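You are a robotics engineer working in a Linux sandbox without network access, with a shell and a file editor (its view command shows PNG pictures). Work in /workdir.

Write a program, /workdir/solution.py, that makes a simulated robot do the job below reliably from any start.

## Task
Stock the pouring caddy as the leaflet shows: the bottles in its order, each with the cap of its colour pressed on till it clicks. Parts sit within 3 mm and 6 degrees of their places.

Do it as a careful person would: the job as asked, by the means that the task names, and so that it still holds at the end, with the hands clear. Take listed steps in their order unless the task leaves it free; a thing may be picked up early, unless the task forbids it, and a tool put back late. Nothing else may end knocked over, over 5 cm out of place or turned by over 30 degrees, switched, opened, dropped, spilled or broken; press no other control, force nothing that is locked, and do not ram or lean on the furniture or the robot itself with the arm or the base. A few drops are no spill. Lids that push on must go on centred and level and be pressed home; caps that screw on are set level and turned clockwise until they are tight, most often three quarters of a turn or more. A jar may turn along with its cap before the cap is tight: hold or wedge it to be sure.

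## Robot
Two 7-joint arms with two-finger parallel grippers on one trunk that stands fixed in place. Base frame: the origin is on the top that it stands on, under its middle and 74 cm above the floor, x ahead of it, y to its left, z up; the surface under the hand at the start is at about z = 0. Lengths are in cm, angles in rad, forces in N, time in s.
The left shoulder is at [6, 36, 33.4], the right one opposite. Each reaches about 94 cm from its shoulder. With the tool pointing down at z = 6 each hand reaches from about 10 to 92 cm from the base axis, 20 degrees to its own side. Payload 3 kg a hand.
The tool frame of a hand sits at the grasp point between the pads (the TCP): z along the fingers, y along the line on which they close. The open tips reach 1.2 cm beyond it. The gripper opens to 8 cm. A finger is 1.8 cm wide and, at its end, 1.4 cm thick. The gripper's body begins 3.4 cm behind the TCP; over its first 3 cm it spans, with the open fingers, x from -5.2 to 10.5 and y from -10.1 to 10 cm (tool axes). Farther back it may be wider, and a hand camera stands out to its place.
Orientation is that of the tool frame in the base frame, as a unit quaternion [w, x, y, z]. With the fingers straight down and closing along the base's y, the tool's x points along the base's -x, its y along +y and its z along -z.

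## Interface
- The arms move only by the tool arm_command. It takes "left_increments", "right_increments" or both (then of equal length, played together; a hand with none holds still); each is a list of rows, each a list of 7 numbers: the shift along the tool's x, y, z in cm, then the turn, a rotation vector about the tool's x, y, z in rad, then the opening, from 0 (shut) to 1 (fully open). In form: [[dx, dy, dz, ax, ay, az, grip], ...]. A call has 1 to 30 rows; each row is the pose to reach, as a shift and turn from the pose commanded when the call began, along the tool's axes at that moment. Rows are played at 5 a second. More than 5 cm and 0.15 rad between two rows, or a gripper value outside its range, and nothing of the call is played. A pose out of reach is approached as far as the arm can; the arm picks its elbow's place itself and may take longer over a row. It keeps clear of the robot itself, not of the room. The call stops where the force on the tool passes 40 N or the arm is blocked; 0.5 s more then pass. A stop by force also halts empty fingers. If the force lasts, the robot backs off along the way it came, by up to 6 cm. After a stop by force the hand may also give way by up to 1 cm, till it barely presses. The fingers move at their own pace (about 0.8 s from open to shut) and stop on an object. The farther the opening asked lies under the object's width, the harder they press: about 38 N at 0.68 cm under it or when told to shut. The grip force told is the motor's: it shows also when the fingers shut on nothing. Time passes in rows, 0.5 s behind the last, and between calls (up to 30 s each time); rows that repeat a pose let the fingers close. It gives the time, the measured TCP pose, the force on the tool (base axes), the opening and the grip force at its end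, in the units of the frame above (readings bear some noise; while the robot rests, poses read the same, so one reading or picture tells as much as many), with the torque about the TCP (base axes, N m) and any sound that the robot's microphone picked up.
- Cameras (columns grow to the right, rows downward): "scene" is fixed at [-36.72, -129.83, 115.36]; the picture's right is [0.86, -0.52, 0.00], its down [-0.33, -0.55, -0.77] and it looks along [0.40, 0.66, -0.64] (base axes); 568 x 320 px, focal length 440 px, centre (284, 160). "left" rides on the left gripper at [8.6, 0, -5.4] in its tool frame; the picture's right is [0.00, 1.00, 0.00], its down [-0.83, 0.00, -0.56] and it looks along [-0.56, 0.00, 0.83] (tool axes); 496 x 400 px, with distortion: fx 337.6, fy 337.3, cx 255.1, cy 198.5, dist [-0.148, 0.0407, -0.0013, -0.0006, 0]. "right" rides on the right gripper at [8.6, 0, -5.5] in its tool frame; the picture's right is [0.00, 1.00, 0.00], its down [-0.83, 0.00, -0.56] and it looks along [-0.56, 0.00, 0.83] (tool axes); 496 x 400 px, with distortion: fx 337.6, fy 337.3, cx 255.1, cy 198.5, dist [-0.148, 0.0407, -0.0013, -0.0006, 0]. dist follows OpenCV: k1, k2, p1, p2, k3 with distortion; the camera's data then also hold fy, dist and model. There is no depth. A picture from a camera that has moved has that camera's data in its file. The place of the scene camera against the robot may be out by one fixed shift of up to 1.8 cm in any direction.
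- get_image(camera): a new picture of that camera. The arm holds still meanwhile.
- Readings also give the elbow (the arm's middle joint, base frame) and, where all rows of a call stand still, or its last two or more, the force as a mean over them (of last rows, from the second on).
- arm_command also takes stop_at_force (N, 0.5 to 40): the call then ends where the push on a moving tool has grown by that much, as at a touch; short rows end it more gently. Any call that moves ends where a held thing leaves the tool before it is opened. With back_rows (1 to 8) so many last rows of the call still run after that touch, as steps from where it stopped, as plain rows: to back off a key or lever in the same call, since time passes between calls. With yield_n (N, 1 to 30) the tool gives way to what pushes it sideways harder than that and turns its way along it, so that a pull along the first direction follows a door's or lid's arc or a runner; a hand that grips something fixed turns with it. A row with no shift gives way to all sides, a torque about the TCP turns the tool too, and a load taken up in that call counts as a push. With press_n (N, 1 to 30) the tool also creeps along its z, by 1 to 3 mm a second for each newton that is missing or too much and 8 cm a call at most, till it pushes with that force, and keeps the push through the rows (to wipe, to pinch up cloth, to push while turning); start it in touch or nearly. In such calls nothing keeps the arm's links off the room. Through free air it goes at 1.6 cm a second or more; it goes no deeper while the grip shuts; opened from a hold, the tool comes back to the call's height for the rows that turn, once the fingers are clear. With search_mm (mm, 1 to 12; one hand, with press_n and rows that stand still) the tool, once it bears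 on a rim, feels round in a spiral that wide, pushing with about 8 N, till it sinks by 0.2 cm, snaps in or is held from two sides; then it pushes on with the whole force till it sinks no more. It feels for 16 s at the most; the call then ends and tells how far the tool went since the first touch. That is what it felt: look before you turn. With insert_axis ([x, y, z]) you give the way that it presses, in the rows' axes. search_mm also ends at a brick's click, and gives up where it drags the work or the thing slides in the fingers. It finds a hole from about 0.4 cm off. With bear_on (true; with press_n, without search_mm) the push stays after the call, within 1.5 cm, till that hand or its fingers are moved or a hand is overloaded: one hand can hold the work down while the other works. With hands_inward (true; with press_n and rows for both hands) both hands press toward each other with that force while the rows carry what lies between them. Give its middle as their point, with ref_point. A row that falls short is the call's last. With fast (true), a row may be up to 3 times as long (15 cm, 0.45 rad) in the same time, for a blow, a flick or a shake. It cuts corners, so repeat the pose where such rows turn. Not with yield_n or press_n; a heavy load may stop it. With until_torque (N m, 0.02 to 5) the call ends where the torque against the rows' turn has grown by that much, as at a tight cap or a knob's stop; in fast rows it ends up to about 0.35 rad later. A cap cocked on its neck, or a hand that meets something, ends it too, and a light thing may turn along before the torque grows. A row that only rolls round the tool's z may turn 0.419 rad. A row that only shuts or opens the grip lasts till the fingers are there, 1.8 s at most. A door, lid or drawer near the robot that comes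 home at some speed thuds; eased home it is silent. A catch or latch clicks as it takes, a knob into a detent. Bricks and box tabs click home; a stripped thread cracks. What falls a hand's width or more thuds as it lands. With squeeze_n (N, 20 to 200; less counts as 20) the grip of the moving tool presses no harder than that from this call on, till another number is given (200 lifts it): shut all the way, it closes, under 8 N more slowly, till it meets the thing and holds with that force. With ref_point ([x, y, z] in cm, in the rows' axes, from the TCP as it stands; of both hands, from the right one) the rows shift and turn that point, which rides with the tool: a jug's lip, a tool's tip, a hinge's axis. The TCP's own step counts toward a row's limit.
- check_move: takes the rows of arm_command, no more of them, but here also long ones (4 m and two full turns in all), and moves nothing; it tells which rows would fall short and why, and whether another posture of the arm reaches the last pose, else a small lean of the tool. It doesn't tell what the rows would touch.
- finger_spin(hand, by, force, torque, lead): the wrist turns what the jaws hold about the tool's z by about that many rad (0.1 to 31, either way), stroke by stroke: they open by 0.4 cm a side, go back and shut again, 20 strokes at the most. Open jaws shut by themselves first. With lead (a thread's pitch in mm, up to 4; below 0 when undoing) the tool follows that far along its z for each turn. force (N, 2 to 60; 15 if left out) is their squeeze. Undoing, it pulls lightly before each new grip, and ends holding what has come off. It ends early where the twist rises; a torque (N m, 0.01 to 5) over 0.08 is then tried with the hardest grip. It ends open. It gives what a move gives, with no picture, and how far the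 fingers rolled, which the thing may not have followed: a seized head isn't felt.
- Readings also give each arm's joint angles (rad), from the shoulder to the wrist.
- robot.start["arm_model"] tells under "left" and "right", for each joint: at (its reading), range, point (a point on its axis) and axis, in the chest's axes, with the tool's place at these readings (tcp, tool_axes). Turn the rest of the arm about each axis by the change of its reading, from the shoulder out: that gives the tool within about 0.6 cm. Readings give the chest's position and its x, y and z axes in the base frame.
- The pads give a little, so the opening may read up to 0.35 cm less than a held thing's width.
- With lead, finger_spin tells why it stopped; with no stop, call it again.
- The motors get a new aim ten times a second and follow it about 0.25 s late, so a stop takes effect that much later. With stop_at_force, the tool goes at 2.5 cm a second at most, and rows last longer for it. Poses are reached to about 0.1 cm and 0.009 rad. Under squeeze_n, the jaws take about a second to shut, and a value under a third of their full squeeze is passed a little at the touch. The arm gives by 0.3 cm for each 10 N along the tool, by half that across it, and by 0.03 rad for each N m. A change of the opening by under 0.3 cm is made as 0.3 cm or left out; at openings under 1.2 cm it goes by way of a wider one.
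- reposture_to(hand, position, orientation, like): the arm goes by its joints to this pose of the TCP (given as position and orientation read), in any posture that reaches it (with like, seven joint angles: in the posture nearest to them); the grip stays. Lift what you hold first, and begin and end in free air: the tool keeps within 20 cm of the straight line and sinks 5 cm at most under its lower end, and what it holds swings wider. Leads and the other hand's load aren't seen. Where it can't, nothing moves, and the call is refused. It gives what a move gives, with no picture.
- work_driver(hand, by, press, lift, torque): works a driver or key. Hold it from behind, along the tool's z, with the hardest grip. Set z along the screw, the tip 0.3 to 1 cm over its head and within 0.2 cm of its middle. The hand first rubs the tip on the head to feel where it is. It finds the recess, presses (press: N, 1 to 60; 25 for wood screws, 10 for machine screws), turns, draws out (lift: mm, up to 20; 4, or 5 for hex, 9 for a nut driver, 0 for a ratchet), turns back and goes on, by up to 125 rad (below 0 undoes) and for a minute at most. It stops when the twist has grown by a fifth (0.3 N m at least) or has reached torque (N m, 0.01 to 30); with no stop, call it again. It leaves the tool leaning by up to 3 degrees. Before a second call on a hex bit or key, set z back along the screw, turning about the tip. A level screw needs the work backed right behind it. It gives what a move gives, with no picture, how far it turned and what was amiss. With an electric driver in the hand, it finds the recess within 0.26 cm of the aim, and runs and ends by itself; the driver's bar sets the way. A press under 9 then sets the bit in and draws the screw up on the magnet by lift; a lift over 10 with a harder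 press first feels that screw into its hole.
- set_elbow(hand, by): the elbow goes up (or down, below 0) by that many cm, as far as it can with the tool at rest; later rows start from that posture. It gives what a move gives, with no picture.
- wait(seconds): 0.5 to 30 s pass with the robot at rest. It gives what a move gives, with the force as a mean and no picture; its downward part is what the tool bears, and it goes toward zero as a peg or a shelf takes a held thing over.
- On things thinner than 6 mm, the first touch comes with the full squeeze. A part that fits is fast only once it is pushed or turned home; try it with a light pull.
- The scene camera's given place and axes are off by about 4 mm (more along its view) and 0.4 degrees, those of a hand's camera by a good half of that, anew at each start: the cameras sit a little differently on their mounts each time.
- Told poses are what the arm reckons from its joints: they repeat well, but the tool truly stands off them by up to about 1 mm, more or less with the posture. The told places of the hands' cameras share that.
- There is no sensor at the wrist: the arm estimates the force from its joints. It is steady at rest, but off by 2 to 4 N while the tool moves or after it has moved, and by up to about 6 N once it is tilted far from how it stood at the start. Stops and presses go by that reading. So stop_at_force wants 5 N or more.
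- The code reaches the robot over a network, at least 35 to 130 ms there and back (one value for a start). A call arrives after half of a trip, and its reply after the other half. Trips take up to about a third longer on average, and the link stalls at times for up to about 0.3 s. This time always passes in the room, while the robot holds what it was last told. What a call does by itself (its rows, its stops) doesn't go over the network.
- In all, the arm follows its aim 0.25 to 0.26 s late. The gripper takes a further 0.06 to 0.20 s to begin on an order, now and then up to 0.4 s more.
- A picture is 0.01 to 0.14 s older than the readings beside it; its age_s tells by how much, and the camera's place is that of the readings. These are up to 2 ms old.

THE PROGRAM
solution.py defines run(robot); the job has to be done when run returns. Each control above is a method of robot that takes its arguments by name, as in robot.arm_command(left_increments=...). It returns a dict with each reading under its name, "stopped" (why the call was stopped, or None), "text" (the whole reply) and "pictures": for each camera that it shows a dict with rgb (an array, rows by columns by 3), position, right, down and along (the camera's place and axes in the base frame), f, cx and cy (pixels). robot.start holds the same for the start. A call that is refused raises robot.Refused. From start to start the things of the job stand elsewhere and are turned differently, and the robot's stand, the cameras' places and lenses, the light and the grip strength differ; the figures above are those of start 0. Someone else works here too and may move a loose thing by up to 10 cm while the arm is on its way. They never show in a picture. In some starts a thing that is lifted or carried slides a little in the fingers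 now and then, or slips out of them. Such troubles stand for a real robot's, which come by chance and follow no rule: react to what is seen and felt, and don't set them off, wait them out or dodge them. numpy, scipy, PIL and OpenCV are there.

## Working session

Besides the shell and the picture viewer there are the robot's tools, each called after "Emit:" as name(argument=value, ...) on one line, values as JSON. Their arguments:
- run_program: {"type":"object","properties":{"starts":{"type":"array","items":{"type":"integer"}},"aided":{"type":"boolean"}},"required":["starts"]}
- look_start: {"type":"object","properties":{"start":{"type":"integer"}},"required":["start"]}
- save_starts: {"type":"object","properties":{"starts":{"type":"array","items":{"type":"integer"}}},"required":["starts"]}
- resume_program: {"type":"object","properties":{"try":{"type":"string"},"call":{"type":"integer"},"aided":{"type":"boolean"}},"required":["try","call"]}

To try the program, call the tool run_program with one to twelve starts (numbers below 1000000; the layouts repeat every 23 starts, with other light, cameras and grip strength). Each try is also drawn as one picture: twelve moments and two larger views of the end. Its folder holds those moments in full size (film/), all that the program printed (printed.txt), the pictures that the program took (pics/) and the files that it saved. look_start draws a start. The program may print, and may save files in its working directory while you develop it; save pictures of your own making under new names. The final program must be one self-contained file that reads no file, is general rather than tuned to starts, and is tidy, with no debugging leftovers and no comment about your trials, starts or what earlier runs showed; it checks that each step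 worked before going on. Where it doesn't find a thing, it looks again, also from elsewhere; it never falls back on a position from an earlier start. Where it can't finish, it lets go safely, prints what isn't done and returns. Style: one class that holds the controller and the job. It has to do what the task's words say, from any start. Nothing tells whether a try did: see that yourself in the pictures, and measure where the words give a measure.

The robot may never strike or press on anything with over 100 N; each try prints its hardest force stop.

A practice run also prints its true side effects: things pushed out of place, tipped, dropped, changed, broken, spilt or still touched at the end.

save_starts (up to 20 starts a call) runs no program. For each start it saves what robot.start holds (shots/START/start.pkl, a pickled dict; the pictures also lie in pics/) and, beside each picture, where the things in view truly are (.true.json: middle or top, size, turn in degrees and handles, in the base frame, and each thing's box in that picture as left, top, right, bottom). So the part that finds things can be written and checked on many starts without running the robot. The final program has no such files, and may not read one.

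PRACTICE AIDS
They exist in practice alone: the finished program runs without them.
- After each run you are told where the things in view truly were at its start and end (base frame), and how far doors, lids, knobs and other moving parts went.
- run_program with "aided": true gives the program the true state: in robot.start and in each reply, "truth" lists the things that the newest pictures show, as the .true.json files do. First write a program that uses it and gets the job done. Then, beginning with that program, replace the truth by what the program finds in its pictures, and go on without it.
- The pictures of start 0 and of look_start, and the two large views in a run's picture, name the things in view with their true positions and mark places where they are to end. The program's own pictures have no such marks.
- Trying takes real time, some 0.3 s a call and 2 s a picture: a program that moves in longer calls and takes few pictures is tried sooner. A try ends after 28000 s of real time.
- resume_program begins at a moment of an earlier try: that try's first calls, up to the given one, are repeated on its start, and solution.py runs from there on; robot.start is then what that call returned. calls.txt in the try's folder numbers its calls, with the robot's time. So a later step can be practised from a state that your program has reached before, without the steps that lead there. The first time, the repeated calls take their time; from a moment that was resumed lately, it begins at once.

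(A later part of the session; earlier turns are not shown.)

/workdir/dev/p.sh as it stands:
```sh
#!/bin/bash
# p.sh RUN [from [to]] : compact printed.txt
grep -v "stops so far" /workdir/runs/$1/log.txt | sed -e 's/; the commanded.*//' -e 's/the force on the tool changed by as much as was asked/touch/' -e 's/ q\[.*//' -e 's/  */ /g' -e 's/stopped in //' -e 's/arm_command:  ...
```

Emit:
run_program(starts=[1,5,6,15,18,20], aided=true)

```text
start 1: the program ran to its end; ended at 3290 s after 2036 calls; force stops 3, the hardest at 40 N; side effects: none; picture: runs/017_start1/film.png
truly, at the start (base frame, cm): pouring caddy middle [30.9, -0.4, 2.1], turned -91.0 degrees; red paint bottle middle [47.4, 25.4, 4.9], turned 62.0 degrees; orange paint bottle middle [44.5, 37.0, 4.9], turned -86.0 degrees; green paint bottle middle [30.8, 23.0, 4.9], turned 165.0 degrees; purple paint bottle middle [48.1, 14.4, 4.9], turned 165.0 degrees; split cup middle [32.3, -25.5, 2.5], turned -130.0 degrees; cup divider middle [45.0, 7.4, 3.8], turned -76.0 degrees; paint stirrer middle [47.4, -2.1, 6.3], turned 14.0 degrees; cup divider middle [46.3, 2.5, 3.8], turned -76.0 degrees; paint stirrer middle [48.7, -7.0, 6.3], turned 14.0 degrees; measuring cup middle [31.5, -34.3, 2.4], turned 84.0 degrees; flower strainer middle [19.8, -43.1, 2.7], turned -74.0 degrees; small black canvas middle [41.7, -24.7, 0.9], turned -90.0 degrees; red spout cap middle [37.6, -49.0, 0.9], turned -101.0 degrees; orange spout cap middle [47.9, -14.5, 0.9], turned -1.0 degrees; yellow spout cap middle [19.1, -19.8, 0.9], turned 24.0 degrees
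truly, at the end (base frame, cm): pouring caddy middle [30.9, -0.4, 2.1], turned -91.0 degrees; red paint bottle middle [35.3, 7.6, 6.0], turned 28.0 degrees; orange paint bottle middle [35.1, -8.6, 6.0], turned -146.0 degrees; yellow paint bottle middle [35.1, 2.2, 6.0], turned 107.0 degrees; green paint bottle middle [35.3, 12.9, 6.0], turned 32.0 degrees; blue paint bottle middle [34.8, -14.0, 6.0], turned 96.0 degrees; purple paint bottle middle [35.0, -3.2, 6.0], turned 150.0 degrees; split cup middle [27.7, 11.4, 3.6], turned -91.0 degrees; cup divider middle [62.1, 33.6, 0.2], turned -20.0 degrees; paint stirrer middle [29.0, -15.9, 6.9], turned -91.0 degrees; cup divider middle [51.0, 7.4, 0.2], turned -133.0 degrees; paint stirrer middle [25.5, -15.9, 6.9], turned -91.0 degrees; measuring cup middle [27.6, 3.2, 3.5], turned -138.0 degrees; flower strainer middle [27.5, -3.6, 3.8], turned 121.0 degrees; small black canvas middle [27.4, -10.4, 4.0], turned 89.0 degrees; red spout cap middle [35.3, 7.6, 10.3], turned 54.0 degrees
not done: ['teal divider', 'teal divider']
END calls 2036 t=3290 real=3813 cpu=543

start 5: the program ran to its end; ended at 2541 s after 1522 calls; force stops 2, the hardest at 40 N; side effects: none; picture: runs/017_start5/film.png
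truly, at the start (base frame, cm): pouring caddy middle [19.4, 9.5, 2.1], turned 71.0 degrees; red paint bottle middle [40.0, 22.5, 4.9], turned 41.0 degrees; orange paint bottle middle [39.9, 49.4, 4.9], turned 165.0 degrees; yellow paint bottle middle [24.1, 47.2, 4.9], turned 29.0 degrees; green paint bottle middle [44.0, 32.8, 4.9], turned 95.0 degrees; blue paint bottle middle [35.4, 43.1, 4.9], turned 148.0 degrees; purple paint bottle middle [47.2, 20.3, 4.9], turned -59.0 degrees; split cup middle [49.4, -28.1, 2.5], turned -167.0 degrees; cup divider middle [47.6, 12.1, 3.8], turned -90.0 degrees; paint stirrer middle [47.6, 2.3, 6.3], turned 0.0 degrees; cup divider middle [47.6, 7.1, 3.8], turned -90.0 degrees; paint stirrer middle [47.5, -2.7, 6.3], turned 0.0 degrees; measuring cup middle [49.5, -17.9, 2.4], turned 30.0 degrees; flower strainer middle [37.6, -7.9, 2.7], turned 175.0 degrees; small black canvas middle [32.0, -20.5, 0.9], turned 64.0 degrees; red spout cap middle [38.2, 1.8, 0.9], turned -100.0 degrees
truly, at the end (base frame, cm): pouring caddy middle [19.4, 9.5, 2.1], turned 71.0 degrees; red paint bottle middle [12.7, 3.3, 6.0], turned -98.0 degrees; orange paint bottle middle [18.1, 18.6, 6.0], turned -101.0 degrees; yellow paint bottle middle [14.6, 8.4, 6.0], turned 64.0 degrees; blue paint bottle middle [20.0, 23.6, 6.0], turned 174.0 degrees; purple paint bottle middle [16.4, 13.5, 6.0], turned 78.0 degrees; cup divider middle [28.2, 5.0, 0.2], turned -28.0 degrees; paint stirrer middle [26.1, 23.6, 6.9], turned 71.0 degrees; paint stirrer middle [29.5, 22.4, 6.9], turned 71.0 degrees; measuring cup middle [21.4, 4.9, 3.5], turned -38.0 degrees; flower strainer middle [23.7, 11.4, 3.8], turned -82.0 degrees; small black canvas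 middle [26.0, 17.8, 4.0], turned -19.0 degrees; orange spout cap middle [18.1, 18.6, 10.3], turned -4.0 degrees; blue spout cap middle [20.0, 23.6, 10.3], turned -19.0 degrees; purple spout cap middle [16.4, 13.5, 10.3], turned -51.0 degrees
not done: ['teal divider']
END calls 1522 t=2541 real=3183 cpu=493

start 6: the program ran to its end; ended at 2000 s after 1308 calls; force stops 1, the hardest at 40 N; side effects: none; picture: runs/017_start6/film.png
truly, at the start (base frame, cm): pouring caddy middle [31.0, 17.0, 2.1], turned -90.0 degrees; red paint bottle middle [24.6, 43.1, 4.9], turned 9.0 degrees; orange paint bottle middle [18.0, 42.3, 4.9], turned -131.0 degrees; yellow paint bottle middle [35.9, 40.2, 4.9], turned -12.0 degrees; green paint bottle middle [52.6, 46.5, 4.9], turned 42.0 degrees; blue paint bottle middle [35.1, 57.2, 4.9], turned 49.0 degrees; purple paint bottle middle [46.2, 46.8, 4.9], turned 10.0 degrees; split cup middle [28.0, -12.3, 2.5], turned -166.0 degrees; cup divider middle [47.6, 25.5, 3.8], turned -102.0 degrees; paint stirrer middle [45.6, 16.0, 6.3], turned -12.0 degrees; cup divider middle [46.6, 20.7, 3.8], turned -102.0 degrees; paint stirrer middle [44.5, 11.1, 6.3], turned -12.0 degrees; measuring cup middle [23.7, -28.8, 2.4], turned 51.0 degrees; flower strainer middle [44.7, 2.3, 2.7], turned 46.0 degrees; small black canvas middle [53.1, -27.2, 0.9], turned -70.0 degrees; red spout cap middle [19.2, 16.3, 0.9], turned 142.0 degrees
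truly, at the end (base frame, cm): pouring caddy middle [31.0, 17.0, 2.1], turned -90.0 degrees; red paint bottle middle [35.2, 25.0, 6.0], turned 40.0 degrees; orange paint bottle middle [35.1, 8.9, 6.0], turned 124.0 degrees; yellow paint bottle middle [35.2, 19.7, 6.0], turned 3.0 degrees; green paint bottle middle [35.2, 30.5, 6.0], turned 12.0 degrees; blue paint bottle middle [35.2, 3.6, 6.0], turned -10.0 degrees; purple paint bottle middle [35.2, 14.3, 6.0], turned -50.0 degrees; split cup middle [27.6, 28.7, 3.6], turned -90.0 degrees; cup divider middle [42.3, 31.1, 0.2], turned 136.0 degrees; paint stirrer middle [29.4, 1.4, 6.9], turned -90.0 degrees; cup divider middle [27.7, 30.0, 4.8], turned -90.0 degrees; paint stirrer middle [25.8, 1.5, 6.9], turned 90.0 degrees; measuring cup middle [27.5, 20.5, 3.5], turned -161.0 degrees; flower strainer middle [27.6, 13.7, 3.8], turned 144.0 degrees; small black canvas middle [27.6, 7.0, 4.0], turned 0.0 degrees; red spout cap middle [35.2, 25.0, 10.3], turned -82.0 degrees
not done: ['teal divider']
END calls 1308 t=2000 real=2525 cpu=276

start 15: the program ran to its end; ended at 1947 s after 1267 calls; force stops 0; side effects: none; picture: runs/017_start15/film.png
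truly, at the start (base frame, cm): pouring caddy middle [31.1, -9.8, 2.1], turned -90.0 degrees; red paint bottle middle [24.4, 22.9, 4.9], turned 96.0 degrees; orange paint bottle middle [58.7, 12.4, 4.9], turned 171.0 degrees; yellow paint bottle middle [53.7, 18.8, 4.9], turned 106.0 degrees; green paint bottle middle [15.6, -9.1, 4.9], turned 126.0 degrees; blue paint bottle middle [16.2, 5.2, 4.9], turned -129.0 degrees; purple paint bottle middle [19.3, 17.3, 4.9], turned 80.0 degrees; split cup middle [17.2, -53.5, 2.5], turned 27.0 degrees; cup divider middle [45.0, -1.1, 3.8], turned -89.0 degrees; paint stirrer middle [45.2, -10.9, 6.3], turned 1.0 degrees; cup divider middle [45.1, -6.1, 3.8], turned -89.0 degrees; paint stirrer middle [45.3, -15.9, 6.3], turned 1.0 degrees; measuring cup middle [13.4, -22.1, 2.4], turned 51.0 degrees; flower strainer middle [24.3, -43.1, 2.7], turned -122.0 degrees; small black canvas middle [43.7, -35.4, 0.9], turned -112.0 degrees; red spout cap middle [46.8, -47.2, 0.9], turned -130.0 degrees
truly, at the end (base frame, cm): pouring caddy middle [31.2, -9.8, 2.1], turned -90.0 degrees; red paint bottle middle [35.4, -1.7, 6.0], turned -163.0 degrees; orange paint bottle middle [35.4, -18.0, 6.0], turned 126.0 degrees; yellow paint bottle middle [35.3, -7.2, 6.0], turned 46.0 degrees; green paint bottle middle [35.5, 3.6, 6.0], turned 36.0 degrees; blue paint bottle middle [35.2, -23.4, 6.0], turned 126.0 degrees; purple paint bottle middle [35.4, -12.6, 6.0], turned 45.0 degrees; split cup middle [27.8, 1.9, 3.6], turned -91.0 degrees; cup divider middle [27.8, 0.6, 4.8], turned 89.0 degrees; paint stirrer middle [29.5, -25.3, 6.9], turned -90.0 degrees; cup divider middle [27.8, 3.2, 4.8], turned 89.0 degrees; paint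 stirrer middle [45.2, -8.4, 2.8], turned 1.0 degrees; measuring cup middle [27.8, -6.2, 3.5], turned 171.0 degrees; flower strainer middle [27.7, -13.0, 3.8], turned 88.0 degrees; small black canvas middle [27.7, -19.8, 4.0], turned 180.0 degrees; red spout cap middle [35.4, -1.7, 10.3], turned -41.0 degrees
not done: ['birch stirrer']
END calls 1267 t=1947 real=2557 cpu=271

start 18: the program ran to its end; ended at 1780 s after 1121 calls; force stops 0; side effects: none; picture: runs/017_start18/film.png
truly, at the start (base frame, cm): pouring caddy middle [30.5, 5.5, 2.1], turned -90.0 degrees; red paint bottle middle [15.6, 4.8, 4.9], turned -17.0 degrees; orange paint bottle middle [36.3, 33.3, 4.9], turned 166.0 degrees; yellow paint bottle middle [29.3, 44.2, 4.9], turned 145.0 degrees; green paint bottle middle [51.9, 40.3, 4.9], turned -67.0 degrees; blue paint bottle middle [13.3, 22.0, 4.9], turned -53.0 degrees; purple paint bottle middle [45.8, 32.9, 4.9], turned -38.0 degrees; split cup middle [43.0, -34.4, 2.5], turned -101.0 degrees; paint stirrer middle [45.1, 7.9, 6.3], turned 7.0 degrees; paint stirrer middle [45.7, 2.9, 6.3], turned 7.0 degrees; measuring cup middle [11.6, -18.0, 2.4], turned 122.0 degrees; flower strainer middle [44.7, -11.0, 2.7], turned 133.0 degrees; small black canvas middle [50.2, -22.1, 0.9], turned 73.0 degrees; red spout cap middle [37.7, -27.2, 0.9], turned -102.0 degrees; orange spout cap middle [15.1, 11.2, 0.9], turned -39.0 degrees; yellow spout cap middle [37.1, -21.0, 0.9], turned 21.0 degrees
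truly, at the end (base frame, cm): pouring caddy middle [30.4, 5.5, 2.1], turned -90.0 degrees; red paint bottle middle [34.6, 13.6, 6.0], turned -47.0 degrees; orange paint bottle middle [34.8, -2.7, 6.0], turned 161.0 degrees; yellow paint bottle middle [34.7, 8.2, 6.0], turned 131.0 degrees; green paint bottle middle [34.6, 18.9, 6.0], turned -80.0 degrees; blue paint bottle middle [34.7, -7.9, 6.0], turned -38.0 degrees; purple paint bottle middle [34.7, 2.8, 6.0], turned 8.0 degrees; split cup middle [27.0, 17.3, 3.6], turned 90.0 degrees; cup divider middle [27.0, 16.0, 4.8], turned 90.0 degrees; paint stirrer middle [29.0, -10.1, 6.9], turned -90.0 degrees; cup divider middle [27.0, 18.6, 4.8], turned -90.0 degrees; paint stirrer middle [41.4, 3.5, 5.5], turned 39.0 degrees; measuring cup middle [27.1, 9.0, 3.5], turned -89.0 degrees; flower strainer middle [27.1, 2.2, 3.8], turned -118.0 degrees; small black canvas middle [27.1, -4.5, 4.0], turned 90.0 degrees; red spout cap middle [34.6, 13.6, 10.3], turned -37.0 degrees
not done: ['birch stirrer']
END calls 1121 t=1780 real=2406 cpu=392

start 20: the program ran to its end; ended at 1978 s after 1260 calls; force stops 1, the hardest at 40 N; side effects: none; picture: runs/017_start20/film.png
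truly, at the start (base frame, cm): pouring caddy middle [31.0, 7.0, 2.1], turned -90.0 degrees; red paint bottle middle [27.1, 33.3, 4.9], turned -56.0 degrees; orange paint bottle middle [52.1, 40.9, 4.9], turned -131.0 degrees; yellow paint bottle middle [43.8, 47.6, 4.9], turned -106.0 degrees; green paint bottle middle [35.3, 32.9, 4.9], turned -104.0 degrees; blue paint bottle middle [29.5, 40.1, 4.9], turned -178.0 degrees; split cup middle [35.2, -24.2, 2.5], turned -117.0 degrees; cup divider middle [44.0, 14.5, 3.8], turned -90.0 degrees; paint stirrer middle [44.0, 4.7, 6.3], turned 0.0 degrees; cup divider middle [44.0, 9.5, 3.8], turned -90.0 degrees; paint stirrer middle [44.0, -0.3, 6.3], turned 0.0 degrees; measuring cup middle [56.4, -21.6, 2.4], turned -110.0 degrees; flower strainer middle [45.8, -24.0, 2.7], turned -37.0 degrees; small black canvas middle [57.9, -30.5, 0.9], turned -2.0 degrees; red spout cap middle [30.6, -16.0, 0.9], turned -148.0 degrees; yellow spout cap middle [45.6, -6.7, 0.9], turned 101.0 degrees
truly, at the end (base frame, cm): pouring caddy middle [31.0, 7.0, 2.1], turned -90.0 degrees; red paint bottle middle [35.2, 15.1, 6.0], turned -72.0 degrees; orange paint bottle middle [35.2, -1.1, 6.0], turned -170.0 degrees; yellow paint bottle middle [35.2, 9.7, 6.0], turned -166.0 degrees; green paint bottle middle [35.1, 20.4, 6.0], turned -81.0 degrees; blue paint bottle middle [35.3, -6.5, 6.0], turned -92.0 degrees; purple paint bottle middle [35.1, 4.3, 6.0], turned -70.0 degrees; split cup middle [27.5, 18.8, 3.6], turned -90.0 degrees; cup divider middle [44.9, 20.9, 0.2], turned 34.0 degrees; paint stirrer middle [42.0, 12.9, 2.8], turned -150.0 degrees; cup divider middle [47.5, 16.8, 2.3], turned 10.0 degrees; paint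 stirrer middle [25.8, -8.6, 6.9], turned -90.0 degrees; measuring cup middle [27.5, 10.5, 3.5], turned 79.0 degrees; flower strainer middle [27.5, 3.7, 3.8], turned -12.0 degrees; small black canvas middle [27.5, -3.0, 4.0], turned 90.0 degrees; red spout cap middle [35.2, 15.1, 10.3], turned 173.0 degrees
not done: ['teal divider', 'teal divider', 'birch stirrer']
END calls 1260 t=1978 real=2398 cpu=237
```

```bash
cd /workdir && for s in 1 5 6 15 18 20; do echo "--- $s"; grep -E "^[a-z]+ [a-z ]+: " runs/017_start$s/log.txt | sed -e 's/; the commanded.*//' | cut -c1-130 | uniq -c; grep -c SLIP runs/017_start$s/log.txt; done
```

```text
--- 1
      1 green bottle: the green bottle is not in the fingers
      2 yellow bottle: the yellow bottle is not in the fingers
      1 yellow bottle: stopped in row 5 (left hand): the force on the tool changed by as much as was asked
      1 yellow bottle: the arm strays from its way
      1 blue bottle: the blue bottle is not in the fingers
      1 green cap: the green cap is not in the fingers
      3 green cap: stopped in row 5 (right hand): the force on the tool changed by as much as was asked
      3 green cap: stopped in row 4 (right hand): the force on the tool changed by as much as was asked
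      1 green cap: stopped in row 5 (right hand): the force on the tool changed by as much as was asked
      2 green cap: stopped in row 4 (right hand): the force on the tool changed by as much as was asked
      1 yellow cap: the yellow cap is not in the fingers
      1 purple cap: the left arm cannot get out of the way
      1 purple cap: the purple cap is not in the fingers
      1 white split cup: the white split cup is not in the fingers
      1 teal divider: the teal divider is not in the fingers
      2 teal divider: stopped in row 9 (left hand): the force on the tool changed by as much as was asked
      4 teal divider: the teal divider is not in the fingers
      9 teal divider: neither hand can take the teal divider to its place
      1 black canvas: the black canvas is not in the fingers
      1 black canvas: no free way for the left arm
      1 pink strainer: the pink strainer is not in the fingers
      1 sky measuring cup: the sky measuring cup is not in the fingers
      2 birch stirrer: the birch stirrer is not in the fingers
      1 green cap: stopped in row 5 (right hand): the force on the tool changed by as much as was asked
      1 green cap: the arm strays from its way
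      5 teal divider: the teal divider is not in the fingers
     10 teal divider: neither hand can take the teal divider to its place
      2 teal divider: the teal divider is not in the fingers
      2 teal divider: stopped in row 9 (left hand): the force on the tool changed by as much as was asked
     10 teal divider: neither hand can take the teal divider to its place
13
--- 5
      1 green bottle: the green bottle is not in the fingers
      1 red bottle: the red bottle is not in the fingers
      1 yellow bottle: the yellow bottle is not in the fingers
      2 yellow bottle: the arm strays from its way
      1 purple bottle: the purple bottle is not in the fingers
      3 purple bottle: stopped in row 5 (left hand): the force on the tool changed by as much as was asked
      1 purple bottle: the left arm falls short
      1 orange bottle: the orange bottle is not in the fingers
      1 orange bottle: the orange bottle does not go in
      1 orange bottle: stopped in row 8 (left hand): the force on the tool passed its limit at 40 N (the readings are from after the stop)
      7 orange bottle: there is no place for the orange bottle
      1 green cap: the green cap is no longer where it was
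      1 green cap: no free way for the right arm
      1 red cap: the red cap is not in the fingers
      1 white split cup: the white split cup is not in the fingers
      1 teal divider: the teal divider is not in the fingers
      1 teal divider: the orange bottle is no longer where it was
      1 teal divider: the pink strainer is not in the fingers
      5 teal divider: neither hand can take the teal divider to its place
      1 black canvas: the black canvas is not in the fingers
      1 sky measuring cup: the sky measuring cup is not in the fingers
      4 sky measuring cup: stopped in row 5 (right hand): the force on the tool changed by as much as was asked
      2 birch stirrer: the birch stirrer is not in the fingers
      1 orange bottle: the orange bottle is not in the fingers
     20 teal divider: neither hand can take the teal divider to its place
13
--- 6
      1 green bottle: the green bottle is not in the fingers
      1 red bottle: the left arm falls short
      1 red bottle: the red bottle is not in the fingers
      1 red bottle: the arm strays from its way
      8 orange bottle: the left arm falls short
      1 green cap: the arm strays from its way
      1 red cap: the red cap is not in the fingers
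      1 purple cap: stopped in row 4 (left hand): the force on the tool passed its limit at 40 N (the readings are from after the stop)
      1 orange cap: the orange cap is not in the fingers
      1 white split cup: the white split cup is not in the fingers
      3 white split cup: no free way for the left arm
      1 teal divider: the teal divider is not in the fingers
      9 teal divider: neither hand can take the teal divider to its place
      1 teal divider: the teal divider is not in the fingers
      1 teal divider: the pink strainer is not in the fingers
      8 teal divider: neither hand can take the teal divider to its place
      1 black canvas: the black canvas is not in the fingers
      1 sky measuring cup: the sky measuring cup is not in the fingers
      2 birch stirrer: the birch stirrer is not in the fingers
     20 teal divider: neither hand can take the teal divider to its place
12
--- 15
      1 green bottle: the green bottle is not in the fingers
      4 red bottle: the arm strays from its way
      1 purple bottle: the purple bottle is not in the fingers
      1 red cap: the red cap is not in the fingers
      3 red cap: the red cap does not go in
      6 red cap: the right arm falls short
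      1 purple cap: the purple cap is not in the fingers
      1 blue cap: the blue cap is not in the fingers
      1 white split cup: the white split cup is not in the fingers
      1 black canvas: the black canvas is not in the fingers
      2 black canvas: no free way for the right arm
      1 pink strainer: the pink strainer is not in the fingers
      1 sky measuring cup: the sky measuring cup is not in the fingers
      1 birch stirrer: the left arm falls short
      1 birch stirrer: the birch stirrer is not in the fingers
     29 birch stirrer: neither hand can take the birch stirrer to its place
10
--- 18
      1 green bottle: the green bottle is not in the fingers
      1 orange bottle: the orange bottle is not in the fingers
      1 green cap: the green cap is no longer where it was
      1 blue cap: the blue cap is not in the fingers
      1 white split cup: the white split cup is not in the fingers
      1 teal divider: the teal divider is not in the fingers
      9 teal divider: neither hand can take the teal divider to its place
      1 teal divider: the teal divider is not in the fingers
      9 teal divider: neither hand can take the teal divider to its place
      1 black canvas: the black canvas is not in the fingers
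      1 pink strainer: the pink strainer is not in the fingers
      1 sky measuring cup: the sky measuring cup is not in the fingers
      1 sky measuring cup: the arm strays from its way
      3 birch stirrer: the birch stirrer is not in the fingers
     28 birch stirrer: neither hand can take the birch stirrer to its place
11
--- 20
      1 green bottle: the green bottle is not in the fingers
      1 yellow bottle: the yellow bottle is not in the fingers
      2 purple bottle: the purple bottle is not in the fingers
      1 orange bottle: the orange bottle is not in the fingers
      1 red cap: the red cap is not in the fingers
      2 red cap: neither hand can take the red cap to its place
      1 yellow cap: the yellow cap is not in the fingers
      9 yellow cap: there is no place for the yellow cap
      1 white split cup: the white split cup is not in the fingers
      1 white split cup: stopped in row 3 (left hand): the arm was blocked (arm near the robot's body)
      1 white split cup: the arm strays from its way
      1 white split cup: stopped in row 5 (left hand): the force on the tool changed by as much as was asked
      1 teal divider: the teal divider is not in the fingers
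      9 teal divider: neither hand can take the teal divider to its place
      1 teal divider: the teal divider is not in the fingers
      9 teal divider: neither hand can take the teal divider to its place
      1 black canvas: the black canvas is not in the fingers
      1 pink strainer: the pink strainer is not in the fingers
      1 sky measuring cup: the sky measuring cup is not in the fingers
      1 birch stirrer: the birch stirrer is not in the fingers
      9 birch stirrer: neither hand can take the birch stirrer to its place
     20 teal divider: neither hand can take the teal divider to its place
     10 birch stirrer: neither hand can take the birch stirrer to its place
     20 teal divider: neither hand can take the teal divider to its place
     10 birch stirrer: neither hand can take the birch stirrer to its place
11
```

```bash
cd /workdir && grep -n "^== " runs/017_start6/log.txt | awk '{print $2,$5,$6}' | tr '\n' ';' | cut -c1-900; echo; W=200 dev/p.sh 017_start6 225 290 | head -60; grep -E "SHORT|REFUSED" runs/017_start6/log.txt | cut -c1-200 | head -24
```

```text
[36] green bottle;[50] green bottle;[87] red bottle;[93] red bottle;[115] red bottle;[155] red bottle;[173] yellow bottle;[196] purple bottle;[222] orange bottle;[234] orange bottle;[243] orange bottle;[252] orange bottle;[261] orange bottle;[270] orange bottle;[279] orange bottle;[288] orange bottle;[297] orange bottle;[323] orange bottle;[337] blue bottle;[369] green cap;[389] green cap;[404] green cap;[431] red cap;[457] red cap;[506] red cap;[530] yellow cap;[557] yellow cap;[585] purple cap;[604] purple cap;[630] purple cap;[661] orange cap;[680] orange cap;[714] orange cap;[743] blue cap;[771] blue cap;[797] white split;[811] white split;[832] white split;[832] white split;[832] white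 split;[846] white split;[879] teal divider;[902] teal divider;[917] teal divider;[917] teal divider;[917] teal divider;[917] teal divider;[917] teal divider;[917] teal divider;[917] teal divider;[917]

 [231] resight orange bottle 0.27 d [0.18 0.04 0. 0. 0. 0. ]
 [232] SHORT [-0.08 0.09 -2.18 0. -0. -0. ] [0.54 -0.69 -1.39 3.03 -0.76 1.18 -2.55]
orange bottle: the left arm falls short
== [234] t=348 real=400 orange bottle
 [234] pick orange bottle [17.93 42.15 4.9 ] left lean 35 w2.26 cost 7.0
 [240] resight orange bottle 0.31 d [-0.06 0.01 0. 0. 0. 0. ]
 [241] SHORT [-0. 0.01 -2.72 -0. 0. 0. ] [0.66 -0.75 -1.38 3.02 -0.84 1.28 -2.62]
orange bottle: the left arm falls short
== [243] t=361 real=413 orange bottle
 [243] pick orange bottle [17.87 42.16 4.9 ] left lean 35 w2.26 cost 7.2
 [249] resight orange bottle 0.31 d [0.02 -0.02 0. 0. 0. 0. ]
 [250] SHORT [-0.01 0. -2.89 -0. 0. 0. ] [0.66 -0.76 -1.38 3.01 -0.84 1.29 -2.62]
orange bottle: the left arm falls short
== [252] t=373 real=426 orange bottle
 [252] pick orange bottle [17.88 42.14 4.9 ] left lean 35 w2.26 cost 7.6
 [258] resight orange bottle 0.29 d [-0.01 0.01 0. 0. 0. 0. ]
 [259] SHORT [-0.03 -0.09 -2.84 0. -0. -0. ] [0.67 -0.75 -1.38 3.01 -0.84 1.29 -2.62]
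orange bottle: the left arm falls short
== [261] t=386 real=439 orange bottle
 [261] pick orange bottle [17.87 42.16 4.9 ] left lean 35 w2.26 cost 8.9
 [267] resight orange bottle 0.31 d [-0.01 -0.02 0. 0. 0. 0. ]
 [268] SHORT [-0. 0. -2.81 0. 0. 0. ] [0.67 -0.75 -1.38 3.01 -0.84 1.28 -2.62]
orange bottle: the left arm falls short
== [270] t=399 real=453 orange bottle
 [270] pick orange bottle [17.86 42.13 4.9 ] left lean 35 w2.26 cost 7.4
 [276] resight orange bottle 0.31 d [0.03 0.01 0. 0. 0. 0. ]
 [277] SHORT [-0.08 -0.02 -2.88 0. 0.01 0. ] [0.66 -0.76 -1.38 3.02 -0.84 1.29 -2.62]
orange bottle: the left arm falls short
== [279] t=411 real=466 orange bottle
 [279] pick orange bottle [17.89 42.15 4.9 ] left lean 35 w2.26 cost 9.4
 [285] resight orange bottle 0.31 d [-0.04 0. 0. 0. 0. 0. ]
 [286] SHORT [0.03 -0. -2.88 0. -0. 0. ] [0.67 -0.75 -1.39 3.01 -0.83 1.28 -2.62]
orange bottle: the left arm falls short
== [288] t=424 real=480 orange bottle
 [288] pick orange bottle [17.85 42.15 4.9 ] left lean 35 w2.26 cost 9.7
  [91] SHORT [-0.51  0.   -1.27 -0.   -0.    0.  ] [-2.57  0.75  1.94  3.01 -0.84  1.09 -2.62]
  [151] REFUSED reposture_to it found no way there; nothing moved
  [154] REFUSED reposture_to it found no way there; nothing moved
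  [232] SHORT [-0.08  0.09 -2.18  0.   -0.   -0.  ] [ 0.54 -0.69 -1.39  3.03 -0.76  1.18 -2.55]
  [241] SHORT [-0.    0.01 -2.72 -0.    0.    0.  ] [ 0.66 -0.75 -1.38  3.02 -0.84  1.28 -2.62]
  [250] SHORT [-0.01  0.   -2.89 -0.    0.    0.  ] [ 0.66 -0.76 -1.38  3.01 -0.84  1.29 -2.62]
  [259] SHORT [-0.03 -0.09 -2.84  0.   -0.   -0.  ] [ 0.67 -0.75 -1.38  3.01 -0.84  1.29 -2.62]
  [268] SHORT [-0.    0.   -2.81  0.    0.    0.  ] [ 0.67 -0.75 -1.38  3.01 -0.84  1.28 -2.62]
  [277] SHORT [-0.08 -0.02 -2.88  0.    0.01  0.  ] [ 0.66 -0.76 -1.38  3.02 -0.84  1.29 -2.62]
  [286] SHORT [ 0.03 -0.   -2.88  0.   -0.    0.  ] [ 0.67 -0.75 -1.39  3.01 -0.83  1.28 -2.62]
  [295] SHORT [ 0.   -0.04 -2.89 -0.    0.    0.  ] [ 0.66 -0.76 -1.38  3.02 -0.84  1.28 -2.62]
  [338] REFUSED reposture_to it found no way there; nothing moved
  [387] REFUSED reposture_to it found no way there; nothing moved
  [390] REFUSED reposture_to it found no way there; nothing moved
  [616] REFUSED reposture_to it found no way there; nothing moved
  [645] REFUSED reposture_to it found no way there; nothing moved
  [856] REFUSED reposture_to it found no way there; nothing moved
  [1115] REFUSED reposture_to it found no way there; nothing moved
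```

```bash
cd /workdir && cat dev/q.py; python3 dev/q.py 017_start6 226:233 | cut -c1-330; grep "pick orange bottle" runs/017_start6/log.txt runs/014_start6/log.txt | cut -c1-200; grep "pick red bottle" runs/017_start6/log.txt runs/014_start6/log.txt | cut -c1-200
```

```text
"q.py RUN a:b : per-call joints, tcp and text"
from v import *
R=Run(sys.argv[1]); a,b=map(int,sys.argv[2].split(':'))
for n in range(a,b+1):
    nm,kw,r=R.log[n-R.first]
    if nm in('get_image','wait'): continue
    h=[x for x in HANDS if x+'_increments' in kw or kw.get('hand')==x][0]; rows=kw.get(h+'_increments',[])
    if isinstance(r,str): print(n,h[0],'REFUSED',np.array(kw.get('like',0))); continue
    extra=[l[:150] for l in r['text'].split('\n') if not l.startswith(('left_','right_','clock','chest','stops so'))]
    print(n,h[0],nm[:4],len(rows) or np.array(kw['like']),np.array(r[h+'_position']).round(1),np.array(r[h+'_joint angles']),*extra)
226 l repo [ 0.63 -1.62 -1.27  2.89 -0.76  2.04 -2.07] [19.5 43.1 21.8] [ 0.61 -1.57 -1.25  2.9  -0.74  2.   -2.11]
229 l arm_ 8 [19.5 43.1 10.8] [ 0.51 -0.69 -1.35  3.03 -0.73  1.19 -2.57] left joints allow a turn about the tool's z of: [0.349, -4.712]
232 l arm_ 5 [19.3 42.9 10.3] [ 0.54 -0.69 -1.39  3.03 -0.76  1.18 -2.55] left hand out of reach, approached as far as the arm can: row 2 (row 2: the arm would meet the robot's body; short by 0.4 cm and 0.0 rad) left joints allow a turn about the tool's z of: [0.0, -4.538]
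233 l arm_ 11 [19.5 43.1 21.9] [ 0.31 -1.05 -0.94  2.96 -0.5   1.66 -2.52] left joints allow a turn about the tool's z of: [1.047, -0.524]
runs/017_start6/log.txt:  [222] pick orange bottle [17.75 42.1   4.9 ] left lean 35 w2.26 cost 8.2 q[ 0.63 -1.62 -1.27  2.89 -0.76  2.04 -2.07] cpu 0.6
runs/017_start6/log.txt:  [234] pick orange bottle [17.93 42.15  4.9 ] left lean 35 w2.26 cost 7.0 q[ 0.74 -1.54 -1.23  2.89 -0.76  2.04 -2.25] cpu 0.8
runs/017_start6/log.txt:  [243] pick orange bottle [17.87 42.16  4.9 ] left lean 35 w2.26 cost 7.2 q[ 0.74 -1.54 -1.23  2.89 -0.77  2.05 -2.24] cpu 0.9
runs/017_start6/log.txt:  [252] pick orange bottle [17.88 42.14  4.9 ] left lean 35 w2.26 cost 7.6 q[ 0.74 -1.54 -1.23  2.89 -0.76  2.04 -2.24] cpu 0.9
runs/017_start6/log.txt:  [261] pick orange bottle [17.87 42.16  4.9 ] left lean 35 w2.26 cost 8.9 q[ 0.74 -1.54 -1.23  2.89 -0.76  2.05 -2.24] cpu 1.0
runs/017_start6/log.txt:  [270] pick orange bottle [17.86 42.13  4.9 ] left lean 35 w2.26 cost 7.4 q[ 0.74 -1.54 -1.23  2.89 -0.76  2.04 -2.24] cpu 0.9
runs/017_start6/log.txt:  [279] pick orange bottle [17.89 42.15  4.9 ] left lean 35 w2.26 cost 9.4 q[ 0.74 -1.54 -1.23  2.89 -0.76  2.04 -2.24] cpu 1.0
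runs/017_start6/log.txt:  [288] pick orange bottle [17.85 42.15  4.9 ] left lean 35 w2.26 cost 9.7 q[ 0.74 -1.54 -1.23  2.89 -0.76  2.05 -2.24] cpu 1.0
runs/017_start6/log.txt:  [297] pick orange bottle [17.86 42.12  4.9 ] left lean 45 w3.6 cost 10.0 q[ 0.82 -1.3  -1.39  2.84 -0.76  1.92 -2.32] cpu 1.0
runs/014_start6/log.txt:  [145] pick orange bottle [18.05 42.18  4.9 ] left lean 35 w2.26 cost 6.5 q[ 0.77 -1.56 -1.29  2.76 -0.78  2.01 -2.07] cpu 0.6
runs/014_start6/log.txt:  [200] pick orange bottle [18.   42.34  4.9 ] left lean 35 w2.26 cost 5.6 q[ 0.56 -1.65 -1.27  2.95 -0.77  2.05 -2.08] cpu 0.5
runs/014_start6/log.txt:  [203] pick orange bottle [18.   42.34  4.9 ] left lean 35 w2.26 cost 5.3 q[ 0.56 -1.65 -1.27  2.95 -0.77  2.05 -2.08] cpu 0.5
runs/014_start6/log.txt:  [205] pick orange bottle [18.   42.34  4.9 ] left lean 35 w2.26 cost 5.3 q[ 0.56 -1.65 -1.27  2.95 -0.77  2.05 -2.08] cpu 0.5
runs/014_start6/log.txt:  [207] pick orange bottle [18.   42.34  4.9 ] left lean 35 w2.26 cost 5.3 q[ 0.56 -1.65 -1.27  2.95 -0.77  2.05 -2.08] cpu 0.5
runs/014_start6/log.txt:  [209] pick orange bottle [18.   42.34  4.9 ] left lean 35 w2.26 cost 5.3 q[ 0.56 -1.65 -1.27  2.95 -0.77  2.05 -2.08] cpu 0.5
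runs/014_start6/log.txt:  [211] pick orange bottle [18.   42.34  4.9 ] left lean 35 w2.26 cost 5.3 q[ 0.56 -1.65 -1.27  2.95 -0.77  2.05 -2.08] cpu 0.5
runs/014_start6/log.txt:  [213] pick orange bottle [18.   42.34  4.9 ] left lean 35 w2.26 cost 5.3 q[ 0.56 -1.65 -1.27  2.95 -0.77  2.05 -2.08] cpu 0.5
runs/017_start6/log.txt:  [87] pick red bottle [24.65 43.04  4.9 ] left lean 20 w2.26 cost 5.0 q[-2.37  1.48  1.99  2.89 -0.89  1.83 -2.31] cpu 1.3
runs/017_start6/log.txt:  [93] pick red bottle [24.68 43.06  4.9 ] left lean 0 w2.26 cost 6.1 q[ 1.52  0.31 -2.09  2.86 -2.57 -0.52 -1.11] cpu 1.4
runs/017_start6/log.txt:  [138] pick red bottle [24.74 43.23  4.9 ] left lean 0 w2.26 cost 4.5 q[ 1.45  0.24 -2.01  2.84 -2.63 -0.46 -0.78] cpu 1.2
runs/014_start6/log.txt:  [64] pick red bottle [24.77 43.06  4.9 ] left lean 0 w2.26 cost 3.5 q[ 1.53  0.3  -2.1   2.85 -2.59 -0.51 -0.82] cpu 0.6
```

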